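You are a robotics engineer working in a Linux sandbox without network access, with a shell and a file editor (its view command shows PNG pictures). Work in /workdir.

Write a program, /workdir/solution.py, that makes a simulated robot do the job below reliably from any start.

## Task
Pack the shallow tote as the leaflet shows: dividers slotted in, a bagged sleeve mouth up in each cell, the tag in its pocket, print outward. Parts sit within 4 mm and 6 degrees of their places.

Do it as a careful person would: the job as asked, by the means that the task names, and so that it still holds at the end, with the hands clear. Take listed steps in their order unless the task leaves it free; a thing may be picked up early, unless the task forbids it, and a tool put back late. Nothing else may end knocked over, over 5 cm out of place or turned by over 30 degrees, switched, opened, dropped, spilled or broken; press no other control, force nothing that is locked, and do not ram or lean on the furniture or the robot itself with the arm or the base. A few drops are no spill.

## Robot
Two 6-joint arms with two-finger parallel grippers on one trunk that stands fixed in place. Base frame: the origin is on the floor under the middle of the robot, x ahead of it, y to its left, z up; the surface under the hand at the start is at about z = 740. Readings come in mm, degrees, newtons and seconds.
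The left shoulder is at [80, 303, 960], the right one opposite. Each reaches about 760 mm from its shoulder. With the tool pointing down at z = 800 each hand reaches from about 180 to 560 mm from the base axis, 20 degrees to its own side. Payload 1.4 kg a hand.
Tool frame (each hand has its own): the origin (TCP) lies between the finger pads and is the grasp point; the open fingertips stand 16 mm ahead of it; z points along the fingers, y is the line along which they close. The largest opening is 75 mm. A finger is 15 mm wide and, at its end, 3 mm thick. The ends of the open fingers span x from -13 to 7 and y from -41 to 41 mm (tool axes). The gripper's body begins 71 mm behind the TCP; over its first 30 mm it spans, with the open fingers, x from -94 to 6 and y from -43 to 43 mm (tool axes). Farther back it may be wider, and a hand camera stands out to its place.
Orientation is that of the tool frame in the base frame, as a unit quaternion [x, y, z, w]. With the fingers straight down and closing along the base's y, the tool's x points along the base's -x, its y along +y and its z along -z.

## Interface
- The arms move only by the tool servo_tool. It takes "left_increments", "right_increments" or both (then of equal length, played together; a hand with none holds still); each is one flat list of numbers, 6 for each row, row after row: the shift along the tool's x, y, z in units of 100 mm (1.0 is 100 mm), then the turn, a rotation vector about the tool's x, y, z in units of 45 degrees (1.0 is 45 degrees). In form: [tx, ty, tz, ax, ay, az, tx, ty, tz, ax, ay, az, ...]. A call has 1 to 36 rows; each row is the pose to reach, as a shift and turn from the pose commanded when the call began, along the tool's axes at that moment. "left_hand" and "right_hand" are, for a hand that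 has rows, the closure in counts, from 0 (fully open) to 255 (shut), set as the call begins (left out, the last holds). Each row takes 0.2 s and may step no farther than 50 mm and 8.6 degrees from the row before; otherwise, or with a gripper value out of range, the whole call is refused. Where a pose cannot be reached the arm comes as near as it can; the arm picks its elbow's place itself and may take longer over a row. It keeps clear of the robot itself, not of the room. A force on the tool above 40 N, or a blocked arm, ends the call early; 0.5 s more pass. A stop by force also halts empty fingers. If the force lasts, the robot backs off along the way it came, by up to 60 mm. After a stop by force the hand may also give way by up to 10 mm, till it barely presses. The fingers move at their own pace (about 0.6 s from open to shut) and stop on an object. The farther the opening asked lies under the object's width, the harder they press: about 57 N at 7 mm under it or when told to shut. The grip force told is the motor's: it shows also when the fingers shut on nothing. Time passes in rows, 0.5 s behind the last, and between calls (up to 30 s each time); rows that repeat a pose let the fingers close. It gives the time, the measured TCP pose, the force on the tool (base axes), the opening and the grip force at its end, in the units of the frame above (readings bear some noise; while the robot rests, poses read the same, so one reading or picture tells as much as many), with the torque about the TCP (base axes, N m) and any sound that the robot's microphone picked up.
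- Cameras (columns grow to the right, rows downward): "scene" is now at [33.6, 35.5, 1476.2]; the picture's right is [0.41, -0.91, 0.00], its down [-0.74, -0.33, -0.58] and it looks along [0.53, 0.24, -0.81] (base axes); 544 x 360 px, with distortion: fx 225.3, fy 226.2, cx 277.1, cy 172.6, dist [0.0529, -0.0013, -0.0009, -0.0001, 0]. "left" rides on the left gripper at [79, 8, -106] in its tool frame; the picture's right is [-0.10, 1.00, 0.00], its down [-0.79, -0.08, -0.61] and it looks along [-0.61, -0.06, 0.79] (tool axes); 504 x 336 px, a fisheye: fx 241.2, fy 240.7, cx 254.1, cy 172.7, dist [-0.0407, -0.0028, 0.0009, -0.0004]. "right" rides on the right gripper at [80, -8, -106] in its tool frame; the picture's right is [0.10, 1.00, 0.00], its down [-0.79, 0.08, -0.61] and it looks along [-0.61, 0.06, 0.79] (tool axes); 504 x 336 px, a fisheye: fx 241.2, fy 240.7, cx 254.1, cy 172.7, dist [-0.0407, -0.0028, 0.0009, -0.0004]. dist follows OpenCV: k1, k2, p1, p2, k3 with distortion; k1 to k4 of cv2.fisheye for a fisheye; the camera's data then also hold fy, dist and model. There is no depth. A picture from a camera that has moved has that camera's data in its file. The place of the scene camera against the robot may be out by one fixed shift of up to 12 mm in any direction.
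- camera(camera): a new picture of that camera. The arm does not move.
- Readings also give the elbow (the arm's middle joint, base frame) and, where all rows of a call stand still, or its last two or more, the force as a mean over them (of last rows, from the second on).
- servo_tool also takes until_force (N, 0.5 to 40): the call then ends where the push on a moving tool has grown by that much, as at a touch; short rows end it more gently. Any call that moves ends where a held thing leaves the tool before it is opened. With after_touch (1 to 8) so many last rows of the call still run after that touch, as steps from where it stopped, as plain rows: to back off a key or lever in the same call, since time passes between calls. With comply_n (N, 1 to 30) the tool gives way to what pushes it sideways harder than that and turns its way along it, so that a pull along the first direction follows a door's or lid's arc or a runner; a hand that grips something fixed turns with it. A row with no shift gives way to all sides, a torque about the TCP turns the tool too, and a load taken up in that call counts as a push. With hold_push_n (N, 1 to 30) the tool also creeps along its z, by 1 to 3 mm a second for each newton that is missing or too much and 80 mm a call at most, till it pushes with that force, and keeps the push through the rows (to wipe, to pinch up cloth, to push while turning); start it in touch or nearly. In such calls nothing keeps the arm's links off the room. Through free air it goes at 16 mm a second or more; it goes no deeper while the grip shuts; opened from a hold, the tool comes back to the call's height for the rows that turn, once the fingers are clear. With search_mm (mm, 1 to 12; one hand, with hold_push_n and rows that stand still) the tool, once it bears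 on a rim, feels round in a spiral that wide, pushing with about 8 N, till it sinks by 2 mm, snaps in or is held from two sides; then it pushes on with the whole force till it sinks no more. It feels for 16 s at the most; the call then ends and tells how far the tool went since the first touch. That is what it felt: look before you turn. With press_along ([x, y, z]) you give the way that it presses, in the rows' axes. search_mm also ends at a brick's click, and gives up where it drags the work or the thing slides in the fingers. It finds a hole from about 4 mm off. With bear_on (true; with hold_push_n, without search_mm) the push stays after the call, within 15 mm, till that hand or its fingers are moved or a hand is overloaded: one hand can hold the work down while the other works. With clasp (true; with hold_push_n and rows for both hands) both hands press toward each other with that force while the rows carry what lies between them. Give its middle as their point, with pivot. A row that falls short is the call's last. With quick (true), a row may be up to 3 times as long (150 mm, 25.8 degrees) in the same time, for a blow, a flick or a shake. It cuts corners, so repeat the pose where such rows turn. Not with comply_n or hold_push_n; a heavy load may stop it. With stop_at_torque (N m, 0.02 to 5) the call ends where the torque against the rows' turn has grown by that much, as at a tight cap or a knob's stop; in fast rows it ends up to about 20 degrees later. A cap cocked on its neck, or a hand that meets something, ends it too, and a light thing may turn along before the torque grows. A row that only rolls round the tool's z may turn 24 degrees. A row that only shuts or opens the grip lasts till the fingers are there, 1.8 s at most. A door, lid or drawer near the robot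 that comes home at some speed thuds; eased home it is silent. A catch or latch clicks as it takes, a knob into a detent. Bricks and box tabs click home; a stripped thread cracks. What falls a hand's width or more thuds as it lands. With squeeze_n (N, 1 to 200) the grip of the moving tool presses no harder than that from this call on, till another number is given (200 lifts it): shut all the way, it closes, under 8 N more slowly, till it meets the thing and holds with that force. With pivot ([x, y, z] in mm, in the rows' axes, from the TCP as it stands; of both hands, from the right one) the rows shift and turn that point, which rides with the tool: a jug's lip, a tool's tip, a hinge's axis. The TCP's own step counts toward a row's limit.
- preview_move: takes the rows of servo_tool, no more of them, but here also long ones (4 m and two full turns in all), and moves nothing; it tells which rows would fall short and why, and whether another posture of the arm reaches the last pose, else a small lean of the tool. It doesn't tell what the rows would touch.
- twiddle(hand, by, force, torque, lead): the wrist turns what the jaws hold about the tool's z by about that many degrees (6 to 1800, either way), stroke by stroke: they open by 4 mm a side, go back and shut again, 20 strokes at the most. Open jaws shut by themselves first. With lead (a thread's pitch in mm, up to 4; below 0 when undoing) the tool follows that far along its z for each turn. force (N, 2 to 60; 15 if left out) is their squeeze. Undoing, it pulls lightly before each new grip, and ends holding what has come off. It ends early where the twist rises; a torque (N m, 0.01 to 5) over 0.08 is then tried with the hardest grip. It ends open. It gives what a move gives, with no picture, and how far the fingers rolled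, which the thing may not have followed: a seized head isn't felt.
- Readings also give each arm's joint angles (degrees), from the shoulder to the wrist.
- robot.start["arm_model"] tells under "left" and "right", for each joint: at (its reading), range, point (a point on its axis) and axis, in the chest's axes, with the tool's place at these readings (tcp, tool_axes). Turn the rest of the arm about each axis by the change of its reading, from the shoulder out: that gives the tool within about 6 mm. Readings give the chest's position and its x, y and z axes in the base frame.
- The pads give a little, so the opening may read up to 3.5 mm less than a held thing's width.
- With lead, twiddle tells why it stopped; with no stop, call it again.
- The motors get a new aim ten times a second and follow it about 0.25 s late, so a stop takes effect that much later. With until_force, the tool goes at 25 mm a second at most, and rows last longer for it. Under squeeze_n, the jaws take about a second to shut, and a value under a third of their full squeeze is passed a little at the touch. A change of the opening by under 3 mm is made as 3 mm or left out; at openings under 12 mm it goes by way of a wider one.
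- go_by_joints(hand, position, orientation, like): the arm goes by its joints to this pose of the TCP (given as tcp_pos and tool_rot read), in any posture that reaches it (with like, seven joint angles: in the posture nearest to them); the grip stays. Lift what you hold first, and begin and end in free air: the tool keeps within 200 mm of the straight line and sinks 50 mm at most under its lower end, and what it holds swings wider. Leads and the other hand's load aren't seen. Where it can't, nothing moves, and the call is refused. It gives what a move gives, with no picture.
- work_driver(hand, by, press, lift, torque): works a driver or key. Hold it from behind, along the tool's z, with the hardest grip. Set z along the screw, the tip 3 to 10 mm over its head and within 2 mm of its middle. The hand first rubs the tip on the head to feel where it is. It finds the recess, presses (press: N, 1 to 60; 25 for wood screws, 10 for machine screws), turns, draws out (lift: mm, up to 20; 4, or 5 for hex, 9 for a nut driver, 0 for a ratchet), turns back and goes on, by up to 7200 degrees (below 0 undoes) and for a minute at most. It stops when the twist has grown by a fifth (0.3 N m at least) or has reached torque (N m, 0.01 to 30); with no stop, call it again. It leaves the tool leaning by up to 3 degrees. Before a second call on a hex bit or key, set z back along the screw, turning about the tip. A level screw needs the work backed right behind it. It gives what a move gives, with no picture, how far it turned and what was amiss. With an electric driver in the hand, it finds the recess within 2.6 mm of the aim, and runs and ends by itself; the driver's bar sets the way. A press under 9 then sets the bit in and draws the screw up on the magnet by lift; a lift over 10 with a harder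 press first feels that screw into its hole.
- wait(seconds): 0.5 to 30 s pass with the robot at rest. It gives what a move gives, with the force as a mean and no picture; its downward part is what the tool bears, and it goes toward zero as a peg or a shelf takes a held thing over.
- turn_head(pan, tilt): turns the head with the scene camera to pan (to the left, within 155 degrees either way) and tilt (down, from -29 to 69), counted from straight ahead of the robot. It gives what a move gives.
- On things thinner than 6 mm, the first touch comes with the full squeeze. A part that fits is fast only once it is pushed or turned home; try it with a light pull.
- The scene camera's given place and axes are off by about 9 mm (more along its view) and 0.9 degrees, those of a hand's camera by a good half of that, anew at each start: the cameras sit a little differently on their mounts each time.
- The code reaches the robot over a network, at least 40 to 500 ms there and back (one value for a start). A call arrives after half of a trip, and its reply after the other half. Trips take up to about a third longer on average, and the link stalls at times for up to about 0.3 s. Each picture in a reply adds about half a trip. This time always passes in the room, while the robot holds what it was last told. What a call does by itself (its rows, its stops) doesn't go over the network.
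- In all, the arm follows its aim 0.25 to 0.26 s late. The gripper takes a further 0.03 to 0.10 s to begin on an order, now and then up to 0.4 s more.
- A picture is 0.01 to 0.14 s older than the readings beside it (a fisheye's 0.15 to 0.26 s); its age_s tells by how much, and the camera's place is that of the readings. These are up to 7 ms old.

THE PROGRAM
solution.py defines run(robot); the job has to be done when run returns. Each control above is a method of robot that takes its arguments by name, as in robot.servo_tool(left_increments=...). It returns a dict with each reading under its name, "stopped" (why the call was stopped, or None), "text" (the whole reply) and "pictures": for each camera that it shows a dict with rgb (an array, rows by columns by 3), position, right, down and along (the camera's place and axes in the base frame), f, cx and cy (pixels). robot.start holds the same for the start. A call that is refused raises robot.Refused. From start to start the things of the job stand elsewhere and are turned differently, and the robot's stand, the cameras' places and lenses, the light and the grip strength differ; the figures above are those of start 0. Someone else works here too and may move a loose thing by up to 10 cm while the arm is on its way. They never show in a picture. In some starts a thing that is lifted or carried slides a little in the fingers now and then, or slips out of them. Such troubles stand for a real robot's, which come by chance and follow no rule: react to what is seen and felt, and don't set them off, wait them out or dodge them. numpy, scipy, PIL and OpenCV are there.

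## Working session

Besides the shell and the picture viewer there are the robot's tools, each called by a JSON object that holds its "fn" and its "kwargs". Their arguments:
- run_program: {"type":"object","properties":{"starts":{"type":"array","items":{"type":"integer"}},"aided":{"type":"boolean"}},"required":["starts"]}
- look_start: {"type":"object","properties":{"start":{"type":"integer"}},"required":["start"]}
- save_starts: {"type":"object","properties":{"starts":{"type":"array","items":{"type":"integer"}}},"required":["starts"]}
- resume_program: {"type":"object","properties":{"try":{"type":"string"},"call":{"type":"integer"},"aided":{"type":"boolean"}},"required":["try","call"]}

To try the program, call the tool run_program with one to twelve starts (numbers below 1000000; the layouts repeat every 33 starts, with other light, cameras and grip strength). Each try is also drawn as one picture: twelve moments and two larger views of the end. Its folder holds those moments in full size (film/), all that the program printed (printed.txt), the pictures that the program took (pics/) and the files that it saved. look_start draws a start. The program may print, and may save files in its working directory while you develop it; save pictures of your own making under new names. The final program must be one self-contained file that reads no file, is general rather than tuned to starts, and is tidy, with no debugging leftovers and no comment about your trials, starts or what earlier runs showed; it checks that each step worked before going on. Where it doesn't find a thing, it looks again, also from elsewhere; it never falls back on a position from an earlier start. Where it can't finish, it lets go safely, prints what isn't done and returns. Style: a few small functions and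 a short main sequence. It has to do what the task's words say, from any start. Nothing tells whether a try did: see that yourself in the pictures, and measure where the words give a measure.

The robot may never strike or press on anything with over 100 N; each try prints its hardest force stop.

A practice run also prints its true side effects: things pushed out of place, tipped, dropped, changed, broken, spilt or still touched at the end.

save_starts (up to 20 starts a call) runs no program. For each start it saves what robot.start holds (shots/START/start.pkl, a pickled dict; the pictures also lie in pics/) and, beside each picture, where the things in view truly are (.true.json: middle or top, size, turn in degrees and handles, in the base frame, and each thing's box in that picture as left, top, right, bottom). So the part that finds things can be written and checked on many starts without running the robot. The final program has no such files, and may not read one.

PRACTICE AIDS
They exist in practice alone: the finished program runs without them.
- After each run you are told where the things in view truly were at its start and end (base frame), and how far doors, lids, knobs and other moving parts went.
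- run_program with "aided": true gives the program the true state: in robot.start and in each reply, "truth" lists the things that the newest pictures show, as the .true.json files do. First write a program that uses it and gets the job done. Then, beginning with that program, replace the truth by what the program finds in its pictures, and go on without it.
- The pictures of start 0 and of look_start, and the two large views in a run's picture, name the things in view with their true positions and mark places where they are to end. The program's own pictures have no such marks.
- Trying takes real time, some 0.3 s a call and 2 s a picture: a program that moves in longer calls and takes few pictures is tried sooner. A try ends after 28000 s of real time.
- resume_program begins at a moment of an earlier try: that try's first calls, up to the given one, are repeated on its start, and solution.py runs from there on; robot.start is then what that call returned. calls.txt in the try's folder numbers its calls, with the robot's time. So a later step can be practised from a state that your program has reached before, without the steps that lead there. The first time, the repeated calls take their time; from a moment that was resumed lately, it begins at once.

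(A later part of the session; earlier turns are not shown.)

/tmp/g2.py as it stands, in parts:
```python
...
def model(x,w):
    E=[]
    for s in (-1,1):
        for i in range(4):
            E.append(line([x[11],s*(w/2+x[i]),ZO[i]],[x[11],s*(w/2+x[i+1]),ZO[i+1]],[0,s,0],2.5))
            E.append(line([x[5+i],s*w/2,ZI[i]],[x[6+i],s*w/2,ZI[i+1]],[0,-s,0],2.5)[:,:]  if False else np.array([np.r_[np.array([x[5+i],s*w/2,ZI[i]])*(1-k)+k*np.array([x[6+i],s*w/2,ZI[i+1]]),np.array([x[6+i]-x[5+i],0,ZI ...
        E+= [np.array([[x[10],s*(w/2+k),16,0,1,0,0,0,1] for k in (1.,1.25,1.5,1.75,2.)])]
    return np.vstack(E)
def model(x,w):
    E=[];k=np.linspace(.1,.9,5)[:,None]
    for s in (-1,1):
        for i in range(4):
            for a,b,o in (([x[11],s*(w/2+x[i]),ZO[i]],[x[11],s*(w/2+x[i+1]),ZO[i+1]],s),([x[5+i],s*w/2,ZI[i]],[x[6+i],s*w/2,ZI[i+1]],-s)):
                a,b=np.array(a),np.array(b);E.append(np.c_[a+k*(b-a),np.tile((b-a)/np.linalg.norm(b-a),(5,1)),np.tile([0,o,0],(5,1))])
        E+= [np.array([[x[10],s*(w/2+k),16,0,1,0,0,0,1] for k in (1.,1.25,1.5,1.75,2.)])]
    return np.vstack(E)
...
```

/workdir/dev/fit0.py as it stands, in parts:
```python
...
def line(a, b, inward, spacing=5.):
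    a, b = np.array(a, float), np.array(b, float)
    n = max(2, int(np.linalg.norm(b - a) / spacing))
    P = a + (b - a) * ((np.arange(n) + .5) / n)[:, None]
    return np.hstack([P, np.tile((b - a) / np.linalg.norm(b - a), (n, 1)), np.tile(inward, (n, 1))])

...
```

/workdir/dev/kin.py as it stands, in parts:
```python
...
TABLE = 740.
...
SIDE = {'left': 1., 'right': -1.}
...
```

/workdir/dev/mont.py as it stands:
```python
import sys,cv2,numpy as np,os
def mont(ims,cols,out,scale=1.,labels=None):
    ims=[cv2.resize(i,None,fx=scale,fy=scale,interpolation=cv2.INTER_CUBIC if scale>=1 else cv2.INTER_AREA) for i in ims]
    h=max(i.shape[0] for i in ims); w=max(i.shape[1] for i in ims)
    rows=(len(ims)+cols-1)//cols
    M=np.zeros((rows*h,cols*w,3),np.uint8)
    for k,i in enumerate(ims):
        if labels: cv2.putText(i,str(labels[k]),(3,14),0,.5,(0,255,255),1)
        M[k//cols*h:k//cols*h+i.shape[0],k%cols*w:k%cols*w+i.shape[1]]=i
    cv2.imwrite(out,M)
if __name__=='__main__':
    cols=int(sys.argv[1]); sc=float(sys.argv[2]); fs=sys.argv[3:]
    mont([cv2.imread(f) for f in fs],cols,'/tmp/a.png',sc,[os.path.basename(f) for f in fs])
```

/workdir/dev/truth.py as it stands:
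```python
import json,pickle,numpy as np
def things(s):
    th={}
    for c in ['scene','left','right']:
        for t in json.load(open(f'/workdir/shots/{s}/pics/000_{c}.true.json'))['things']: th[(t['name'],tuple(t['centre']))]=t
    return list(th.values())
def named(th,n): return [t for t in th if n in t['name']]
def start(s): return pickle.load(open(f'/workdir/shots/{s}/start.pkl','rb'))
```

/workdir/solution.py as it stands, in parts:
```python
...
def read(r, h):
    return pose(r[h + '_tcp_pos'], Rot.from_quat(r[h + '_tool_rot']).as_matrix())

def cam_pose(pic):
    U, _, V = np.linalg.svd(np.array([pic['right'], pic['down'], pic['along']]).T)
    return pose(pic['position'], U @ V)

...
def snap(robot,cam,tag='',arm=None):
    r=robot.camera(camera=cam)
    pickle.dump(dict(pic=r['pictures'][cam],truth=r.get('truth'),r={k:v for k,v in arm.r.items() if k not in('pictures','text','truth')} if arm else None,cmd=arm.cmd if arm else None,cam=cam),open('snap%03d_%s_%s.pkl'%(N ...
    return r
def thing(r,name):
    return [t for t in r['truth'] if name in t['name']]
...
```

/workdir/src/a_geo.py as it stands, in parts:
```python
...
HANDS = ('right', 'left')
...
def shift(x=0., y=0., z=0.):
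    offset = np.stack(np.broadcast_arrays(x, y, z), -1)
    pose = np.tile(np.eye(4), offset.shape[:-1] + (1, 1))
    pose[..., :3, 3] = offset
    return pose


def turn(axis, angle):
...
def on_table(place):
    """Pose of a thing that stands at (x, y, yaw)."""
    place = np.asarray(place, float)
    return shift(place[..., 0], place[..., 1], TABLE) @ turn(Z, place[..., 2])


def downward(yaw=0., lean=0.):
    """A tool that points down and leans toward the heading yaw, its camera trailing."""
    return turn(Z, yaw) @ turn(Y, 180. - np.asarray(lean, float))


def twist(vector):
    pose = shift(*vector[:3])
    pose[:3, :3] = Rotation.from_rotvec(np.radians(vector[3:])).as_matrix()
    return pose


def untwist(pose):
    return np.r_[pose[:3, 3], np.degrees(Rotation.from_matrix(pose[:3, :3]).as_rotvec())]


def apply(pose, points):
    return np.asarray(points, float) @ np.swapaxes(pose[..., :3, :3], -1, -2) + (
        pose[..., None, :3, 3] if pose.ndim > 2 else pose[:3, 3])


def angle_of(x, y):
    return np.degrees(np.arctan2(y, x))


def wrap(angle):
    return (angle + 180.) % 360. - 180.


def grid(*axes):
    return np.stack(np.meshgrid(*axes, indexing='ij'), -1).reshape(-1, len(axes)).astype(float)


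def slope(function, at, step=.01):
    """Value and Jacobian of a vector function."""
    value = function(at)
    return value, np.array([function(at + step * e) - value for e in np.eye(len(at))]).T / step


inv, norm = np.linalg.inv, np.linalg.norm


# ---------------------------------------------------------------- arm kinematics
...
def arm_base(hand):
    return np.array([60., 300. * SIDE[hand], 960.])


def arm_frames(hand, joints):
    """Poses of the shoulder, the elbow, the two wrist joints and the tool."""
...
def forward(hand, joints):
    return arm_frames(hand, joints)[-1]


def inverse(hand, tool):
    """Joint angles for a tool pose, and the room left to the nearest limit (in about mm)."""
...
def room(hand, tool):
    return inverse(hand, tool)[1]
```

View /tmp/a.png

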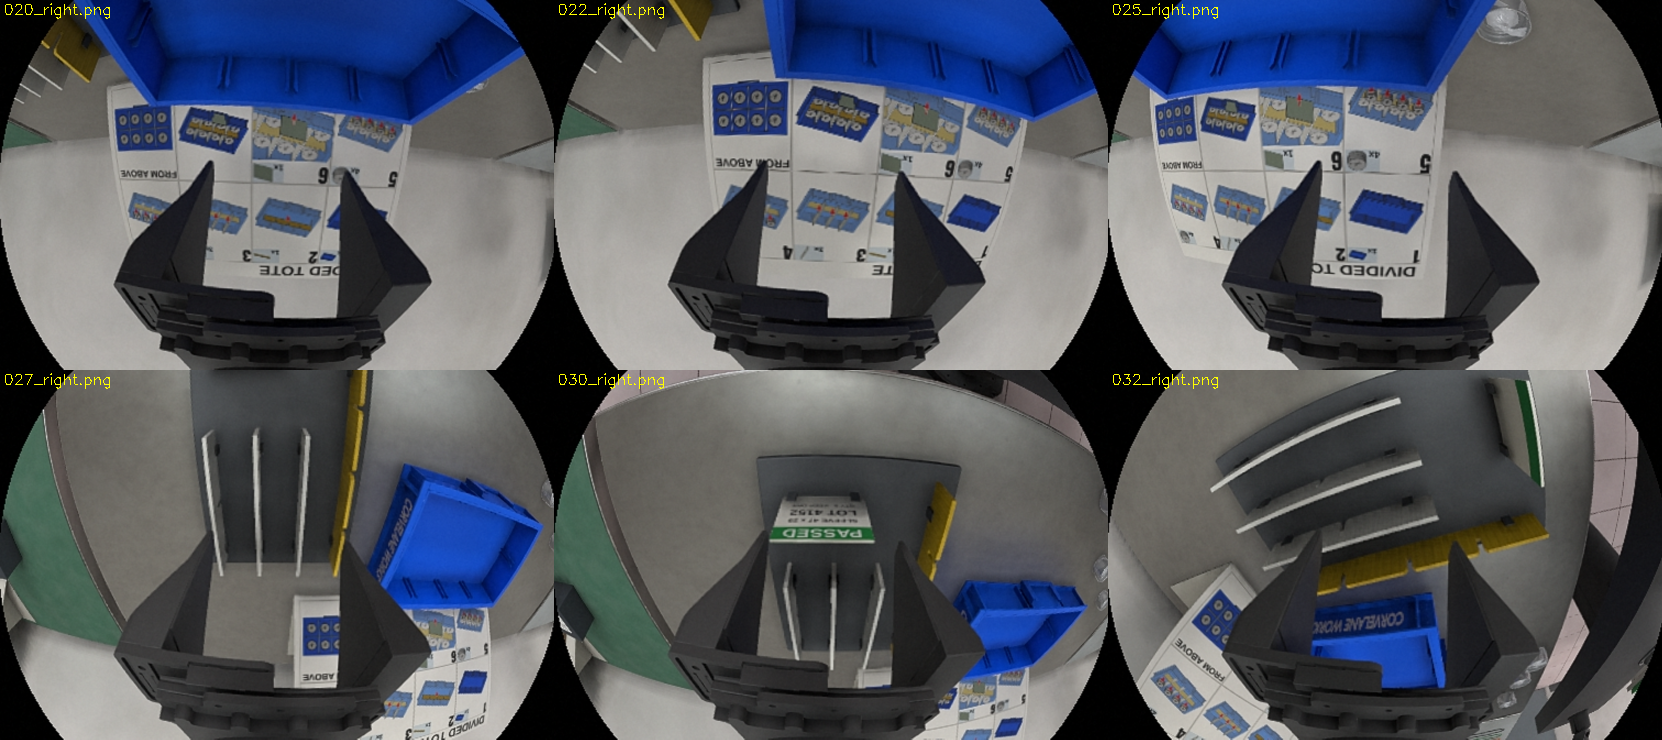

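```bash
cd /workdir; python - <<'EOF'
s=open('src/a_geo.py').read()
s=s.replace('''def twist(vector):
    pose = shift(*vector[:3])
    pose[:3, :3] = Rotation.from_rotvec(np.radians(vector[3:])).as_matrix()
    return pose


def untwist(pose):
    return np.r_[pose[:3, 3], np.degrees(Rotation.from_matrix(pose[:3, :3]).as_rotvec())]
''','''def twist(vector):
    """Pose from a shift and a rotation vector."""
    vector = np.asarray(vector, float)
    pose = shift(vector[..., X], vector[..., Y], vector[..., Z])
    pose[..., :3, :3] = Rotation.from_rotvec(np.radians(vector[..., 3:])).as_matrix()
    return pose


def untwist(pose):
    rotation = Rotation.from_matrix(pose[..., :3, :3]).as_rotvec(degrees=True)
    return np.concatenate([pose[..., :3, 3], rotation], -1)
''')
s=s.replace('''def slope(function, at, step=.01):
    """Value and Jacobian of a vector function."""
    value = function(at)
    return value, np.array([function(at + step * e) - value for e in np.eye(len(at))]).T / step
''','''def slope(function, at, step=.01):
    """Value and Jacobian of a function that maps rows to rows."""
    values = function(at + step * np.eye(len(at) + 1, len(at), -1))
    return values[0], (values[1:] - values[0]).T / step


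def unit(vectors):
    return vectors / (norm(vectors, axis=-1, keepdims=True) + 1e-9)
''')
s+='''

def gravity_torques(hand, joints):
    """Relative load of the arm's weight on each joint."""
    def height(angles):
        _, elbow, wrist, _, tool = arm_frames(hand, angles)
        return 1.5 * elbow[..., Z, 3] + 1.2 * wrist[..., Z, 3] + (tool @ shift(-44., 0., -110.))[..., Z, 3]
    return -slope(height, joints)[1] * np.degrees(.001)
'''
open('src/a_geo.py','w').write(s)
EOF
cat > src/b_models.py <<'EOF'


# ---------------------------------------------------------------- the things of the job
# The tote's frame is on the table under its middle, with the pocket toward -y.
# A flat part's frame is in the middle of its top edge, x along it, and a tag's print faces -y.
# A sleeve's frame is in the middle of its mouth.

TOTE_HALF, TOTE_INSIDE, TOTE_FOOT = np.array([150., 100.]), np.array([138., 88.]), np.array([147.5, 97.])
RIM, FLOOR = 60., 3.
STAND_HALF, STAND_TOP = np.array([152.5, 95.]), 8.
SLEEVE_RADIUS, SLEEVE_HEIGHT = 24., 30.
CELLS = [(x, y) for y in (44.5, -44.5) for x in (-104., -34.5, 34.5, 104.)]
SLOTS = [shift(x, 0., FLOOR + 40.) @ turn(Z, 90.) for x in (0., -69., 69.)]


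def blueness(rgb):
    return rgb[..., 2] - rgb[..., 0]


def is_blue(rgb):
    return 100. * (blueness(rgb) > .5 * (rgb[..., 2] + 10.))


def yellowness(rgb):
    return np.minimum(rgb[..., 0], rgb[..., 1]) - rgb[..., 2]


def greenness(rgb):
    return 2. * (rgb[..., 1] - np.maximum(rgb[..., 0], rgb[..., 2]))


def whiteness(rgb):
    return rgb[..., 0] - .4 * rgb[..., 2]


def brightness(rgb):
    return (rgb[..., 0] + rgb[..., 1]) / 2.


def not_black(rgb):
    return np.minimum(rgb.max(-1), 130.)


Flat = namedtuple('Flat', 'name length thickness height painted feature clip seats')
LONG = Flat('long divider', 274., 4., 40., 40., yellowness, shift(2.5, 72., 48.), [shift(z=FLOOR + 40.)])
CROSSES = [Flat('cross divider', 174., 4., 40., 40., whiteness, shift(52.5, y, 48.), SLOTS) for y in (24., -24., -72.)]
TAG = Flat('tag', 74., 3., 70., 15., greenness, shift(-112.5, -35., 78.) @ turn(Z, -90.), [shift(0., -102.2, 78.)])

# edges(eye) gives rows of point, direction, and the side on which the feature is higher.
Model = namedtuple('Model', 'edges feature rough_feature')


def segment(start, end, high_side, spacing=5.):
    start, end = np.array(start, float), np.array(end, float)
    count = max(5, int(norm(end - start) / spacing))
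    points = start + (end - start) * (np.arange(count)[:, None] + .5) / count
    return np.hstack([points, np.tile(np.r_[unit(end - start), high_side], (count, 1))])


def rectangle(half, z, spacing=5.):
    """The four sides of a level rectangle, in the order +x, -x, +y, -y."""
    x, y = half
    return ([segment([s * x, -y, z], [s * x, y, z], [-s, 0, 0], spacing) for s in (1, -1)]
            + [segment([-x, s * y, z], [x, s * y, z], [0, -s, 0], spacing) for s in (1, -1)])


def placed(pose, edges):
    return np.hstack([apply(pose, edges[:, :3]), edges[:, 3:6] @ pose[:3, :3].T, edges[:, 6:] @ pose[:3, :3].T])


def inverted(edges):
    return edges * np.repeat([1., 1., -1.], 3)


def box_outline(eye, middle, half, spacing=3.):
    edges = []
    for along in (X, Y, Z):
        i, j = (along + 1) % 3, (along + 2) % 3
        for si, sj in grid((-1, 1), (-1, 1)):
            if (si * (eye[i] - middle[i]) > half[i]) != (sj * (eye[j] - middle[j]) > half[j]):
                corner = np.zeros(3)
                corner[[i, j]] = si * half[i], sj * half[j]
                reach = np.eye(3)[along] * half[along]
                edges.append(segment(middle + corner - reach, middle + corner + reach, -unit(corner), spacing))
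    return np.vstack(edges)


def tote_edges(eye):
    edges = []
    walls = zip(rectangle(TOTE_HALF, RIM), rectangle(TOTE_INSIDE, RIM), rectangle(TOTE_FOOT, 0.))
    for outer, inner, foot in walls:
        outside = (outer[0, :3] - eye) @ outer[0, 6:]
        if outside < 0.:
            edges.append(outer)
        if outside > 25.:
            edges.append(foot)
        if outside < -30.:
            edges.append(inverted(inner))
    edges = np.vstack(edges)
    at_pocket = (abs(edges[:, X]) < 52.) & (abs(edges[:, Y]) > 95.) & (edges[:, Y] * eye[Y] > -4000.)
    return edges[~at_pocket]


TOTE_MODEL = Model(tote_edges, blueness, is_blue)


def top_edges(flat):
    return np.vstack(rectangle((flat.length / 2, flat.thickness / 2), 0.))


def stand_model(flats):
    def edges(eye):
        plate = box_outline(eye, np.array([0., 0., STAND_TOP / 2]), np.r_[STAND_HALF, STAND_TOP / 2], 5.)
        return np.vstack([inverted(plate)] + [placed(flat.clip, top_edges(flat)) for flat in flats])
    return Model(edges, brightness, brightness)


def flat_model(flat):
    half = np.array([flat.length, flat.thickness, flat.painted]) / 2
    return Model(lambda eye: box_outline(eye, np.array([0., 0., -half[Z]]), half), flat.feature, flat.feature)


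def finger_model(opening):
    front = np.array([[6.9, 2.43, 14.], [6.9, 5.3, -2.], [6.9, 7.49, -14.], [6.9, 14.18, -30.], [6.9, 24.54, -55.]])
    back = np.array([[-4.73, 0., 13.], [-12.22, 0., 5.], [-19.92, 0., -5.], [-29.33, 0., -20.], [-42.48, 0., -40.]])
    one = np.vstack([segment(line[i], line[i + 1], [0, side, 0]) for line, side in ((front, 1), (back, -1)) for i in range(4)]
                    + [segment([5.15, .9, 16.], [5.15, 2.1, 16.], [0, 0, 1])])
    one[:, Y] += opening / 2
    return Model(lambda eye: np.vstack([one, one * np.tile([1, -1, 1], 3)]), not_black, not_black)


def box_points(low, high):
    return grid(*np.linspace(low, high, 5).T)


def gripper_hulls(opening):
    """Point sets in the tool's frame whose hulls cover the gripper in a picture."""
    tip = np.array([[7, 0, 16], [7, 3, 16], [-5, 3, 14], [-5, 0, 14], [7, 0, -14], [7, 8, -14], [-26, 0, -14], [-26, 8, -14]])
    root = np.vstack([tip[4:], [[7, 0, -70], [7, 30, -60], [-65, 0, -70], [-65, 30, -70]]])
    fingers = [(part + [0, opening / 2, 0]) * [1, s, 1] for part in (tip, root) for s in (1, -1)]
    return fingers + [box_points([-94, -45, -110], [7, 45, -70])]
EOF
cat > src/c_vision.py <<'EOF'


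# ---------------------------------------------------------------- pictures

def sample(image, pixels):
    flat = np.asarray(pixels, np.float32).reshape(len(pixels), -1, 2)
    values = cv2.remap(image, flat[..., 0], flat[..., 1], cv2.INTER_LINEAR)
    return values.reshape(pixels.shape[:-1] + image.shape[2:])


def blur(image, sigma):
    return cv2.GaussianBlur(np.asarray(image, np.float32), (0, 0), sigma)


class Shot:
    """A picture, with the camera's pose as the robot reads it."""

    def __init__(self, camera, picture):
        self.camera, self.picture = camera, picture
        self.rgb = picture['rgb'].astype(np.float32)
        self.told = shift(*picture['position'])
        self.told[:3, :3] = Rotation.from_matrix(np.array([picture[k] for k in ('right', 'down', 'along')]).T).as_matrix()
        rows, columns = np.indices(self.rgb.shape[:2])
        self.clear = np.zeros(rows.shape, np.float32)
        self.clear[2:-2, 2:-2] = 1.
        if picture['model'] == 'fisheye':
            self.clear *= np.hypot(columns - picture['cx'], rows - picture['cy']) < columns.max() / 2 - 5

    def project(self, points):
        """Pixels of points in the camera's frame."""
        lens, k = self.picture, self.picture['dist']
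        radius = np.maximum(norm(points[..., :2], axis=-1), 1e-9)
        if lens['model'] == 'fisheye':
            angle = np.arctan2(radius, points[..., Z])
            scale = angle * np.polyval([k[3], k[2], k[1], k[0], 1.], np.minimum(angle, 1.3) ** 2) / radius
            x, y = points[..., X] * scale, points[..., Y] * scale
        else:
            depth = np.maximum(points[..., Z], radius / 3)
            a, b = points[..., X] / depth, points[..., Y] / depth
            square = a * a + b * b
            scale = np.polyval([k[4], k[1], k[0], 1.], square)
            x = a * scale + 2 * k[2] * a * b + k[3] * (square + 2 * a * a)
            y = b * scale + 2 * k[3] * a * b + k[2] * (square + 2 * b * b)
        return np.stack([lens['cx'] + lens['f'] * x, lens['cy'] + lens['fy'] * y], -1)

    def without(self, hulls):
        """The clear part of the picture, less the hulls of point sets in the camera's frame."""
        covered = np.zeros(self.clear.shape, np.uint8)
        for points in hulls:
            points = points[points[:, Z] > 5.]
            if len(points) > 2:
                cv2.fillConvexPoly(covered, cv2.convexHull(self.project(points).round().astype(np.int32)), 1)
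        return self.clear * (1 - cv2.dilate(covered, np.ones((5, 5), np.uint8)))


# ---------------------------------------------------------------- fitting a model's edges to a picture

Fit = namedtuple('Fit', 'offset spread found share')
EDGE_CONTRAST = 7.


def edge_pixels(shot, pose, edges):
    """Pixels of edge points, and the normals there that point to the high side."""
    pixels, ahead, high = (shot.project(apply(pose, edges[:, :3] + step)) for step in (0., edges[:, 3:6], edges[:, 6:]))
    normals = unit(ahead - pixels)[:, ::-1] * [-1, 1]
    return pixels, normals * np.sign(((high - pixels) * normals).sum(1, keepdims=True))


def edge_peaks(image, clear, pixels, normals, reach):
    """Strength and exact place of the rising edges that cross each normal, in steps of half a pixel."""
    steps = np.arange(-2 * reach - 3, 2 * reach + 4) / 2
    places = pixels[:, None] + normals[:, None] * steps[:, None]
    along = normals[:, None, ::-1] * [-1, 1]
    before, middle, after = (sample(image, places + k * along) for k in (-1, 0, 1))
    level = (before + middle + after) / 3
    rise = level[:, 4:] - level[:, :-4]
    low, peak, high = rise[:, :-2], rise[:, 1:-1], rise[:, 2:]
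    good = (peak >= low) & (peak > high) & (peak > 1.5 * abs(after - before)[:, 3:-3]) & (peak > EDGE_CONTRAST)
    good &= sample(clear, places)[:, 3:-3] > .99
    return peak * good, steps[3:-3] + .25 * (low - high) / np.minimum(low - 2 * peak + high, -1e-6)


def best_trial(strength, jacobian, spread):
    """The random offset that lays the most model points on edges."""
    count = strength.shape[1]
    hits = cv2.dilate(np.minimum(strength / (4 * EDGE_CONTRAST), 1.), np.ones((1, 1 + 2 * (count // 16)), np.uint8))
    random = np.random.default_rng(0)
    draws = random.normal(size=(3000, 6)) * np.linspace(0., 1.5, 3000)[:, None]
    moves = draws @ np.linalg.cholesky(spread).T @ jacobian.T
    columns = np.clip(np.round(2 * moves).astype(int) + count // 2, 0, count - 1)
    return moves[(hits[np.arange(len(hits)), columns].sum(1) - .3 * (draws ** 2).sum(1)).argmax()]


def fit_edges(shot, model, pose, prior, clear):
    """Refines a pose in the camera's frame, given the covariance of its error."""
    fine, rough = blur(model.feature(shot.rgb), .6), blur(model.rough_feature(shot.rgb), 1.)
    offset, spread, widest, reach = np.zeros(6), prior, None, None
    for _ in range(10):
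        edges = model.edges(inv(pose @ twist(offset))[:3, 3])
        pixels, normals = edge_pixels(shot, pose @ twist(offset), edges)
        seen = sample(clear, pixels) > .99
        if seen.sum() < 10:
            return Fit(offset, prior, 0, 0.)
        points, pixels, normals = edges[seen, :3], pixels[seen], normals[seen]

        def across(offsets):
            return ((shot.project(apply(pose @ twist(offsets), points)) - pixels) * normals).sum(-1)

        jacobian = slope(across, offset)[1]
        if widest is None:
            reach = widest = int(np.clip(3 * np.sqrt(np.percentile((jacobian @ prior * jacobian).sum(1), 90)), 5, 48))
        strength, place = edge_peaks(rough if reach > 8 else fine, clear, pixels, normals, reach)
        guess = best_trial(strength, jacobian, prior * (reach / widest) ** 2) if reach > 3 else np.zeros(len(points))
        gate = max(reach / 3, 1.5)
        merit = np.sqrt(strength) * np.maximum(1 - ((place - guess[:, None]) / gate) ** 2, 0.)
        found, target = merit.max(1) > 0, place[np.arange(len(points)), merit.argmax(1)]
        miss = guess - target
        for _ in range(4):
            weight = found / (1 + (2 * miss / gate) ** 2) ** 2 / (gate / 2) ** 2
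            moved, jacobian = slope(across, offset)
            spread = inv(jacobian.T * weight @ jacobian + inv(prior))
            offset = offset - spread @ (jacobian.T * weight @ (moved - target) + inv(prior) @ offset)
            miss = across(offset) - target
        if reach == 2:
            break
        reach = max(2, int(reach * .6))
    found &= abs(miss) < .8
    return Fit(offset, spread, found.sum(), found.mean())


# ---------------------------------------------------------------- what is believed of the arms and the things

ARM_ERRORS = dict(offset=[1., 1.5, 1.5, 2., 2., 2.], sag=[.01, 1.5, 2., 3., 3., .01],
                  play=[.15, .15, .15, .2, .2, .2], mount=[3., 3., 6., .4, .4, .4])


class Belief:
    """A Kalman filter over the errors of the arms and cameras and the places of the things."""

    def __init__(self, start):
        sigmas = {(hand, error): sigma for hand in HANDS for error, sigma in ARM_ERRORS.items()}
        sigmas.update(scene=[6., 6., 9., .8, .8, .8], tote=[1.] * 3, stand=[1.] * 3, part=[1.] * 6)
        ends = np.cumsum([len(sigma) for sigma in sigmas.values()])
        self.index = {key: slice(end - len(sigma), end) for (key, sigma), end in zip(sigmas.items(), ends)}
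        self.mean, self.cov = np.zeros(ends[-1]), np.diag(np.concatenate(list(sigmas.values())) ** 2)
        self.mount = {hand: inv(tool_reading(start, hand)) @ Shot(hand, start['pictures'][hand]).told for hand in HANDS}
        self.joints = {hand: inverse(hand, tool_reading(start, hand))[0] for hand in HANDS}
        self.anchor, self.part = None, np.eye(4)

    def __getitem__(self, key):
        return self.mean[self.index[key]].copy()

    def loosen(self, key, sigma, keep=1.):
        """Adds doubt to some values, and keeps only a share of what was known of them."""
        where = self.index[key]
        self.mean[where] *= keep
        self.cov[where] *= keep
        self.cov[:, where] *= keep
        self.cov[where, where] += np.diag(np.square(sigma))

    def reset(self, key, value, sigma):
        self.loosen(key, sigma, keep=0.)
        self.mean[self.index[key]] = value

    def track(self, anchor, pose, sigma):
        """Follows the part that lies at this pose in the frame of a hand or a thing."""
        self.anchor, self.part = anchor, pose
        self.reset('part', 0., sigma)

    def moved(self, hand, joints):
        keep = .9 * np.exp(-norm(joints - self.joints[hand]) / 15.)
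        self.loosen((hand, 'play'), np.sqrt(1 - keep ** 2) * np.array(ARM_ERRORS['play']), keep)
        self.joints[hand] = joints

    def joint_errors(self, hand, joints, state):
        offset, sag, play = (state[..., self.index[hand, error]] for error in ('offset', 'sag', 'play'))
        return offset + play + sag * gravity_torques(hand, joints)

    def pose(self, name, state=None):
        state = self.mean if state is None else state
        if name in HANDS:
            return forward(name, self.joints[name] + self.joint_errors(name, self.joints[name], state))
        if name == 'part':
            anchor = self.pose(self.anchor, state) if self.anchor else np.eye(4)
            return anchor @ self.part @ twist(state[..., self.index[name]])
        return on_table(state[..., self.index[name]])

    def camera(self, shot, state=None):
        state = self.mean if state is None else state
        if shot.camera not in HANDS:
            return shot.told @ twist(state[..., self.index['scene']])
        return self.pose(shot.camera, state) @ self.mount[shot.camera] @ twist(state[..., self.index[shot.camera, 'mount']])

    def relative(self, shot, name):
        """A thing's pose in the camera's frame, and how it depends on the state."""
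        def seen(state):
            return inv(self.camera(shot, state)) @ self.pose(name, state)
        pose = seen(self.mean)
        return pose, slope(lambda states: untwist(inv(pose) @ seen(states)), self.mean)[1]

    def observe(self, shot, name, model, clear, least_share, least_found=20):
        """Fits a model to the picture and, if enough of it is found, takes the result in."""
        pose, jacobian = self.relative(shot, name)
        prior = jacobian @ self.cov @ jacobian.T + np.diag(np.repeat([.1, .02], 3) ** 2)
        fit = fit_edges(shot, model, pose, prior, clear)
        if fit.share < least_share or fit.found < least_found:
            return False
        gain = self.cov @ jacobian.T @ inv(prior)
        self.mean = self.mean + gain @ fit.offset
        self.cov = self.cov - gain @ (prior - fit.spread) @ gain.T
        return True


def tool_reading(reply, hand):
    pose = shift(*reply[hand + '_tcp_pos'])
    pose[:3, :3] = Rotation.from_quat(reply[hand + '_tool_rot']).as_matrix()
    return pose
EOF
sed -i '1s/^/from collections import namedtuple\n\n/' src/a_geo.py
cat > dev/build.py <<'EOF'
"""usage: build.py [extra dev files...]  -> /workdir/solution.py and /workdir/dev/sol.py (importable, no extras)"""
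import sys,glob
body=''.join(open(f).read() for f in sorted(glob.glob('/workdir/src/[a-z]_*.py')))
open('/workdir/dev/sol.py','w').write(body)
if sys.argv[1:]!=['-']:
    open('/workdir/solution.py','w').write(body+''.join('\n\n'+open('/workdir/dev/'+f).read() for f in sys.argv[1:]))
EOF
python dev/build.py -
cat > dev/viz.py <<'EOF'
import cv2,numpy as np
def overlay(sol,shot,pose,model,clear=None,scale=2,im=None,col=(0,0,255)):
    if im is None:
        im=shot.rgb[...,::-1].copy()
        if clear is not None: im=im*(.6+.4*clear[...,None])
        im=cv2.resize(im.astype(np.uint8),None,fx=scale,fy=scale,interpolation=cv2.INTER_CUBIC)
    E=model.edges(np.linalg.inv(pose)[:3,3]); px=shot.project(sol.apply(pose,E[:,:3]))
    for u,v in (px+.5)*scale-.5:
        if 0<=u<im.shape[1]-1 and 0<=v<im.shape[0]-1: im[int(round(v)),int(round(u))]=col; 
        if scale>=2 and 0<=u<im.shape[1]-2 and 0<=v<im.shape[0]-2: cv2.circle(im,(int(round(u)),int(round(v))),1,col,-1)
    return im
EOF
cat > /tmp/v1.py <<'EOF'
import sys,pickle,glob,time; sys.path[:0]=['/workdir/dev']
import sol; from sol import *
import truth,viz; from mont import mont
np.set_printoptions(precision=2,suppress=True,linewidth=200)
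of=sol.fit_edges; last=[None]
def fe(*a):
    last[0]=of(*a); return last[0]
sol.fit_edges=fe
for s in range(33):
    st=truth.start(s); b=Belief(st); o=''
    for h in HANDS:
        sh=Shot(h,st['pictures'][h]); ok=b.observe(sh,h,finger_model(st[h+'_gripper_width']),sh.clear,.5)
        o+=f' {last[0].found} {last[0].share:.2f} {b[h,"mount"]}'
    print(s,o)
print(np.sqrt(np.diag(b.cov))[b.index[h,'mount']])
EOF
time python /tmp/v1.py
```

```text
0  83 0.92 [ 1.18 -4.42  5.81 -0.2   0.39  0.49] 72 0.80 [-3.31 -0.4   3.88  0.2   0.23  0.48]
1  67 0.74 [ 3.33  7.86 10.3   0.22  0.33  0.28] 78 0.87 [0.24 2.09 5.07 0.06 0.09 0.3 ]
2  76 0.84 [ 3.23  0.2  -3.12  0.39  0.37  0.1 ] 85 0.94 [-0.37 -0.09 -9.06 -0.09 -0.05  0.39]
3  81 0.90 [  0.01  -2.53 -14.73  -0.11   0.26   0.16] 85 0.94 [-5.06  0.2   4.94  0.15 -0.16  0.1 ]
4  75 0.83 [ 1.65 -5.11  3.45  0.21  0.27  0.23] 81 0.90 [-0.58  0.17 -2.44  0.15  0.05  0.45]
5  77 0.86 [-4.26 -0.35 12.36 -0.12 -0.03 -0.07] 79 0.88 [ 0.18  1.18 -1.64  0.01  0.09  0.45]
6  74 0.82 [ 8.07  1.13 -0.12 -0.51  0.26 -0.03] 84 0.93 [-5.65 -2.89  3.49  0.27 -0.26  0.31]
7  78 0.87 [-0.83 -2.95  0.34  0.02 -0.03 -0.18] 86 0.96 [-3.45 -1.92 -1.28  0.52  0.09  0.34]
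8  67 0.74 [ 1.16 -2.92  5.49  0.29  0.18 -0.25] 82 0.91 [-8.51 -0.27 10.39  0.06  0.1   0.73]
9  71 0.79 [ 0.12 -1.6  -7.38 -0.07  0.21  0.11] 85 0.94 [-0.72  1.33  1.84  0.04  0.1  -0.1 ]
10  86 0.96 [ 0.38 -2.05  5.61 -0.21  0.1  -0.19] 83 0.92 [ 0.46  2.82  3.6  -0.12 -0.03  0.51]
11  77 0.86 [-0.21  0.25  4.24 -0.06  0.32  0.52] 72 0.80 [-3.05  1.62 -2.28  0.1   0.02  0.61]
12  69 0.77 [-0.27  1.87  1.31  0.04  0.07  0.27] 84 0.93 [ 0.12  2.08 -1.14 -0.3   0.02  0.19]
13  74 0.82 [ 1.14  6.16 -0.55 -0.12  0.02 -0.31] 85 0.94 [ 0.43  2.04 -2.21 -0.26 -0.13 -0.19]
14  70 0.78 [ 2.64 -2.44 -5.22  0.32  0.17  0.05] 84 0.93 [-0.95  0.76 -4.73  0.27 -0.13  0.02]
15  75 0.83 [-2.7   0.93 -6.16 -0.13 -0.12 -0.28] 82 0.91 [ 0.58 -1.54  9.92  0.05 -0.37 -0.67]
16  84 0.93 [ 2.18  2.39 -3.49 -0.01  0.2  -0.15] 80 0.89 [-2.15 -3.4  -4.52 -0.36 -0.07  0.2 ]
17  71 0.79 [-0.43  0.95  2.07 -0.13  0.07 -0.18] 86 0.96 [ 1.02 -8.69  0.39  0.36  0.16  0.07]
18  84 0.93 [ 1.67 -1.13 -2.87 -0.17  0.23  0.12] 79 0.88 [ -0.52   0.3  -16.64   0.34   0.04   0.3 ]
19  77 0.86 [ -4.03   1.65 -10.27   0.17   0.02  -0.22] 83 0.92 [-2.2   0.53 -3.9   0.68 -0.05  0.04]
20  81 0.90 [ 3.38  1.88 -3.19 -0.13  0.36  0.06] 78 0.87 [ 0.51  2.68  2.75 -0.27  0.22  0.42]
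21  80 0.89 [-0.49  1.22 -7.45  0.08  0.09  0.09] 83 0.92 [ 0.21 -1.56  7.29  0.12 -0.04 -0.26]
22  77 0.86 [ 0.07 -1.71 11.35  0.08 -0.05 -0.18] 79 0.88 [1.49 2.31 3.39 0.14 0.22 0.27]
23  78 0.87 [ 1.99  5.67 -3.77  0.31  0.28  0.49] 84 0.93 [-1.15  4.02 13.47  0.07 -0.13 -0.03]
24  82 0.91 [-2.64  4.21 -0.88 -0.41  0.07 -0.17] 81 0.90 [-2.2   4.6  -9.17  0.04 -0.05  0.59]
25  64 0.71 [-2.37  3.73  1.01 -0.06 -0.21 -0.27] 82 0.91 [ 2.09  1.52 -1.06  0.21  0.03  0.14]
26  62 0.69 [-1.65  2.71  2.38  0.11  0.14  0.14] 80 0.89 [ 0.35  0.37 -5.64  0.35  0.07  0.23]
27  79 0.88 [-1.84 -2.83 -3.89  0.32  0.02 -0.11] 82 0.91 [  0.32   3.39 -10.05  -0.11  -0.15   0.45]
28  64 0.71 [ 0.78  0.14 -2.29 -0.05  0.01 -0.16] 84 0.93 [ 1.84  1.91 -1.55  0.    0.2   0.41]
29  67 0.74 [ 0.85  1.89 -7.53 -0.05  0.   -0.19] 73 0.81 [ 1.3   3.4  -3.98 -0.06  0.03  0.33]
30  58 0.64 [-0.34  0.61 -1.64  0.13  0.14 -0.02] 83 0.92 [-0.24  0.43  7.01  0.09  0.07  0.2 ]
31  63 0.70 [0.84 1.1  4.88 0.01 0.19 0.56] 78 0.87 [ -1.39  -3.07 -12.14   0.14  -0.01   0.39]
32  79 0.88 [4.87 1.04 0.64 0.26 0.02 0.02] 87 0.97 [ 2.04  4.13  9.9  -0.49  0.22  0.04]
[0.8  0.42 0.31 0.18 0.29 0.13]
real	0m2.983s
user	0m5.181s
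sys	0m0.438s
```

```bash
cd /workdir; sed -i 's/mount=\[3., 3., 6., .4, .4, .4\]/mount=[3.5, 3.5, 7.5, .35, .35, .35]/' src/c_vision.py
cat > src/d_arm.py <<'EOF'


# ---------------------------------------------------------------- moving an arm

FULL_OPENING = 75.
TRAVEL_HEIGHT = TABLE + 135.
FRICTION_LEAD = np.array([.2, .4, 0., 0., .25, .15])
FAST, SLOW = 35., 8.


def polar(hand, tool):
    """A tool pose as azimuth, radius, height, heading against the azimuth, bank and lean."""
    x, y, _ = tool[:3, 3] - arm_base(hand)
    heading, bank, pitch = Rotation.from_matrix((tool @ turn(Y, 180.))[:3, :3]).as_euler('ZXY', degrees=True)
    return np.array([angle_of(x, y), np.hypot(x, y), tool[Z, 3], wrap(heading - angle_of(x, y)), bank, -pitch])


def from_polar(hand, values):
    azimuth, radius, height, heading, bank, lean = np.moveaxis(np.asarray(values, float), -1, 0)
    return (shift(*arm_base(hand)[:2]) @ turn(Z, azimuth) @ shift(radius, 0., height)
            @ turn(Z, heading) @ turn(X, bank) @ downward(0., lean))


def within_reach(hand, values):
    """The pose, drawn toward the shoulder as far as it takes to reach it."""
    poses = from_polar(hand, values - np.arange(0., 90., 2.)[:, None] * np.eye(6)[1])
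    return poses[np.minimum(room(hand, poses), 5.).argmax()]


def row_count(change, step):
    return int(np.ceil(max(norm(change[:3]) / step, norm(change[3:]) / min(step / 3, 7.), .01)))


def straight(start, goal, step):
    change = untwist(inv(start) @ goal)
    return start @ twist(np.linspace(0., change, row_count(change, step) + 1)[1:])


def route(hand, start, goal, height=TRAVEL_HEIGHT):
    """Poses that lead up, round the shoulder at a safe height, and down to the goal."""
    ends = np.array([polar(hand, start), polar(hand, goal)])
    ends[:, 2] = np.maximum(ends[:, 2], height)
    change = ends[1] - ends[0]
    swing = abs(change[0]) * np.radians(ends[:, 1].max())
    count = row_count(np.r_[swing, change[1:3], change[0] + change[3], change[4:]], FAST)
    poses = [start]
    for pose in [within_reach(hand, values) for values in np.linspace(*ends, count + 1)] + [goal]:
        poses.extend(straight(poses[-1], pose, 1.2 * FAST))
    return np.array(poses[1:])


def rest_pose(hand):
    return from_polar(hand, [75. * SIDE[hand], 290., TABLE + 250., 0., 0., 10.])


class Trouble(Exception):
    """A step did not go as it should."""


class Arm:
    """Moves one arm to true poses, allowing for what is known of its errors."""

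    def __init__(self, robot, belief, hand):
        self.robot, self.belief, self.hand = robot, belief, hand
        self.aim = self.reading = tool_reading(robot.start, hand)
        self.opening = robot.start[hand + '_gripper_width']

    @property
    def tool(self):
        return self.belief.pose(self.hand)

    def as_read(self, pose):
        """The joint readings at which the tool truly has this pose."""
        joints = inverse(self.hand, pose)[0]
        return joints - self.belief.joint_errors(self.hand, joints, self.belief.mean)

    def servo(self, aims, **options):
        rows = untwist(inv(self.aim) @ aims) / np.repeat([100., 45.], 3)
        reply = self.robot.servo_tool(**{self.hand + '_increments': rows.ravel().tolist()}, **options)
        self.reading, self.opening = tool_reading(reply, self.hand), reply[self.hand + '_gripper_width']
        self.belief.moved(self.hand, inverse(self.hand, self.reading)[0])
        self.aim = self.reading if reply['stopped'] else aims[-1]
        if reply['stopped']:
            raise Trouble(f"the {self.hand} arm stopped: {reply['stopped']}")

    def follow(self, poses, free=True):
        """Goes through the poses. In free air, what the arm falls short is made up in the next move."""
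        joints = np.array([self.belief.joints[self.hand]] + [self.as_read(pose) for pose in poses])
        lead = FRICTION_LEAD * np.clip((joints[-1] - joints[-2]) / .15, -1., 1.)
        aims = [self.aim]
        for aim in forward(self.hand, np.vstack([joints[1:-1], joints[-1] + lead])):
            aims.extend(straight(aims[-1], aim, 48.))
        aims = np.array(aims[1:] + aims[-1:])
        for first in range(0, len(aims), 36):
            self.servo(aims[first:first + 36])
        if free:
            self.aim = self.aim @ twist(.5 * untwist(inv(forward(self.hand, joints[-1])) @ self.reading))

    def move(self, goal, step=SLOW, free=True):
        self.follow(straight(self.tool, goal, step), free)

    def travel(self, goal):
        self.follow(route(self.hand, self.tool, goal))

    def rest(self):
        if norm(self.tool[:3, 3] - rest_pose(self.hand)[:3, 3]) > 50.:
            self.travel(rest_pose(self.hand))

    def grip(self, opening):
        self.servo(np.array([self.aim]), **{self.hand + '_hand': int(round(255 * (1 - opening / FULL_OPENING)))})
EOF
cat > dev/log.py <<'EOF'
import pickle as _pk, time as _tm, sys as _sys
np.set_printoptions(precision=2, suppress=True, linewidth=220)
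_logf = open('log.txt', 'w')
_N = dict(shot=0, fit=0, calls=0, t0=_tm.time(), clock=0.)
def log(*a):
    print('[%d t%.0f]' % (_N['calls'], _N['clock']), *a, file=_logf, flush=True)
class _Proxy:
    def __init__(s, robot): s._r = robot; s.start = robot.start; s.Refused = robot.Refused; s.truth = robot.start.get('truth')
    def __getattr__(s, name):
        f = getattr(s._r, name)
        def call(**k):
            _N['calls'] += 1
            r = f(**k)
            _N['clock'] = r.get('clock', _N['clock'])
            if name == 'camera':
                _N['shot'] += 1; _N['last'] = r.get('truth')
                r['pictures'][k['camera']]['n'] = _N['calls']
                _pk.dump((k['camera'], r['pictures'][k['camera']], r.get('truth')), open('shot%03d.pkl' % _N['calls'], 'wb'))
            elif r.get('stopped') or 'hear' in r.get('text', '').lower() or 'sound' in r.get('text', '').lower():
                log('REPLY', name, r.get('stopped'), '|', r['text'][:300].replace('\n', ' '), {k: v for k, v in r.items() if 'sound' in k or 'hear' in k})
            return r
        return call
_fit_edges = fit_edges
def fit_edges(shot, model, pose, prior, clear):
    fit = _fit_edges(shot, model, pose, prior, clear)
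    _N['lastfit'] = (fit, pose, prior, model, clear)
    return fit
_observe = Belief.observe
def _obs(self, shot, name, model, clear, *a, **k):
    before = self.mean.copy()
    ok = _observe(self, shot, name, model, clear, *a, **k)
    fit, pose, prior, model, clear = _N['lastfit']
    n = shot.picture.get('n', 0)
    if not getattr(self, 'trial', False):
        log('see', n, shot.camera, name, 'OK' if ok else 'FAIL', fit.found, '%.2f' % fit.share, 'off', fit.offset, 'm %.1f' % np.sqrt(fit.offset @ inv(prior) @ fit.offset), self[name] if name in self.index else '')
        _N['fit'] += 1
        final = pose @ twist(fit.offset)
        _pk.dump(dict(n=n, name=name, ok=ok, pose=pose, prior=prior, fit=tuple(fit), edges=model.edges(inv(final)[:3, 3]), clear=np.packbits(clear > .5), camera=self.camera(shot),
                      joints=dict(self.joints), mean=self.mean.copy(), feature=model.feature.__name__), open('fit%03d.pkl' % _N['fit'], 'wb'))
    return ok
Belief.observe = _obs
_follow = Arm.follow
def _fol(self, poses, free=True):
    try:
        _follow(self, poses, free)
    finally:
        e = self.tool[:3, 3] - poses[-1][:3, 3]
        log('move', self.hand, len(poses), poses[-1][:3, 3].round(0), 'miss', e.round(1), untwist(inv(poses[-1]) @ self.tool)[3:].round(1), 'room %.0f' % room(self.hand, np.array(poses)).min(), 'w', self.opening, '' if free else 'contact')
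Arm.follow = _fol
_grip = Arm.grip
def _gr(self, *a, **k):
    r = _grip(self, *a, **k); log('grip', self.hand, a, self.opening); return r
Arm.grip = _gr
if 'run' in globals():
    _run = run
    def run(robot):
        try:
            _run(_Proxy(robot))
        finally:
            print('calls', _N['calls'], 'shots', _N['shot'], 'clock', _N['clock'], 'real %.0f' % (_tm.time() - _N['t0']))
EOF
cat > dev/t_survey.py <<'EOF'
def run(robot):
    belief = Belief(robot.start)
    arms = {h: Arm(robot, belief, h) for h in HANDS}
    for h in HANDS:
        sh = Shot(h, robot.start['pictures'][h]); belief.observe(sh, h, finger_model(arms[h].opening), sh.clear, .5)
        arms[h].rest()
    robot.turn_head(pan=8, tilt=56)
    robot.camera(camera='scene')
    for az in (-25, 10):
        arms['left'].travel(from_polar('left', [az, 300, 1010, 0, 0, 12])); robot.camera(camera='left')
    arms['right'].travel(from_polar('right', [10, 300, 1000, 0, 0, 8])); robot.camera(camera='right')
EOF
python dev/build.py t_survey.py log.py
```

```text
(no output)
```

{"fn": "run_program", "kwargs": {"starts": [0], "aided": true}}

```text
start 0: the program ran to its end; ended at 19 s after 10 calls; force stops 0; side effects: none; picture: runs/007_start0/film.png
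truly, at the start (base frame, mm): shallow blue tote middle [538.0, 149.0, 770.0], turned 170.0 degrees; long divider middle [503.0, -108.0, 768.0], turned 8.0 degrees; cross divider middle [559.0, -148.0, 768.0], turned 8.0 degrees; cross divider middle [565.0, -196.0, 768.0], turned 8.0 degrees; cross divider middle [572.0, -243.0, 768.0], turned 8.0 degrees; green tote tag middle [403.0, -229.0, 783.0], turned -82.0 degrees; small bagged sleeve middle [574.0, 343.0, 755.0], turned 9.0 degrees; small bagged sleeve middle [411.0, 347.0, 755.0], turned 87.0 degrees; small bagged sleeve middle [525.0, 475.0, 755.0], turned -41.0 degrees; small bagged sleeve middle [335.0, 460.0, 755.0], turned 125.0 degrees; small bagged sleeve middle [419.0, 482.0, 755.0], turned 146.0 degrees; small bagged sleeve middle [649.0, 459.0, 755.0], turned 60.0 degrees; small bagged sleeve middle [530.0, 586.0, 755.0], turned 17.0 degrees; small bagged sleeve middle [322.0, 224.0, 755.0], turned -52.0 degrees; divider stand middle [510.0, -179.0, 753.0], turned -82.0 degrees
truly, at the end (base frame, mm): shallow blue tote middle [538.0, 149.0, 770.0], turned 170.0 degrees; long divider middle [503.0, -108.0, 768.0], turned 8.0 degrees; cross divider middle [559.0, -148.0, 768.0], turned 8.0 degrees; cross divider middle [565.0, -196.0, 768.0], turned 8.0 degrees; cross divider middle [572.0, -243.0, 768.0], turned 8.0 degrees; green tote tag middle [403.0, -229.0, 783.0], turned -82.0 degrees; small bagged sleeve middle [574.0, 343.0, 755.0], turned 9.0 degrees; small bagged sleeve middle [411.0, 347.0, 755.0], turned 87.0 degrees; small bagged sleeve middle [525.0, 475.0, 755.0], turned -41.0 degrees; small bagged sleeve middle [335.0, 460.0, 755.0], turned 125.0 degrees; small bagged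 sleeve middle [419.0, 482.0, 755.0], turned 146.0 degrees; small bagged sleeve middle [649.0, 459.0, 755.0], turned 60.0 degrees; small bagged sleeve middle [530.0, 586.0, 755.0], turned 17.0 degrees; small bagged sleeve middle [322.0, 224.0, 755.0], turned -52.0 degrees; divider stand middle [510.0, -179.0, 753.0], turned -82.0 degrees
calls 10 shots 4 clock 18.9 real 13
```

```bash
cd /workdir; cat runs/007_start0/log.txt; python dev/mont.py 2 1.3 runs/007_start0/pics/00[4-9]*.png runs/007_start0/pics/01*.png
```

```text
[0 t0] see 0 right right OK 83 0.92 off [ 0.25 -2.13 -7.07  0.58  0.13 -0.16] m 2.3 
[1 t3] move right 13 [ 135. -580.  990.] miss [ 0.6  1.9 -2.2] [ 0.   0.3 -0.5] room 37 w 75.0 
[1 t3] see 0 left left OK 70 0.78 off [ 1.44  2.93 -3.58  0.48 -0.12 -0.2 ] m 1.9 
[2 t7] move left 13 [135. 580. 990.] miss [-0.3 -2.1  0.2] [0.  0.  0.1] room 17 w 75.0 
[5 t12] move left 17 [ 332.  173. 1010.] miss [-0.2  0.8 -2. ] [ 0.1 -0.1 -0. ] room 42 w 75.0 
[7 t15] move left 8 [ 355.  352. 1010.] miss [3.  2.4 1.1] [-0.3 -0.1  0.2] room 42 w 75.0 
[9 t19] move right 15 [ 355. -248. 1000.] miss [1.4 0.6 3.3] [ 0.  -0.2  0.3] room 36 w 75.0 
```

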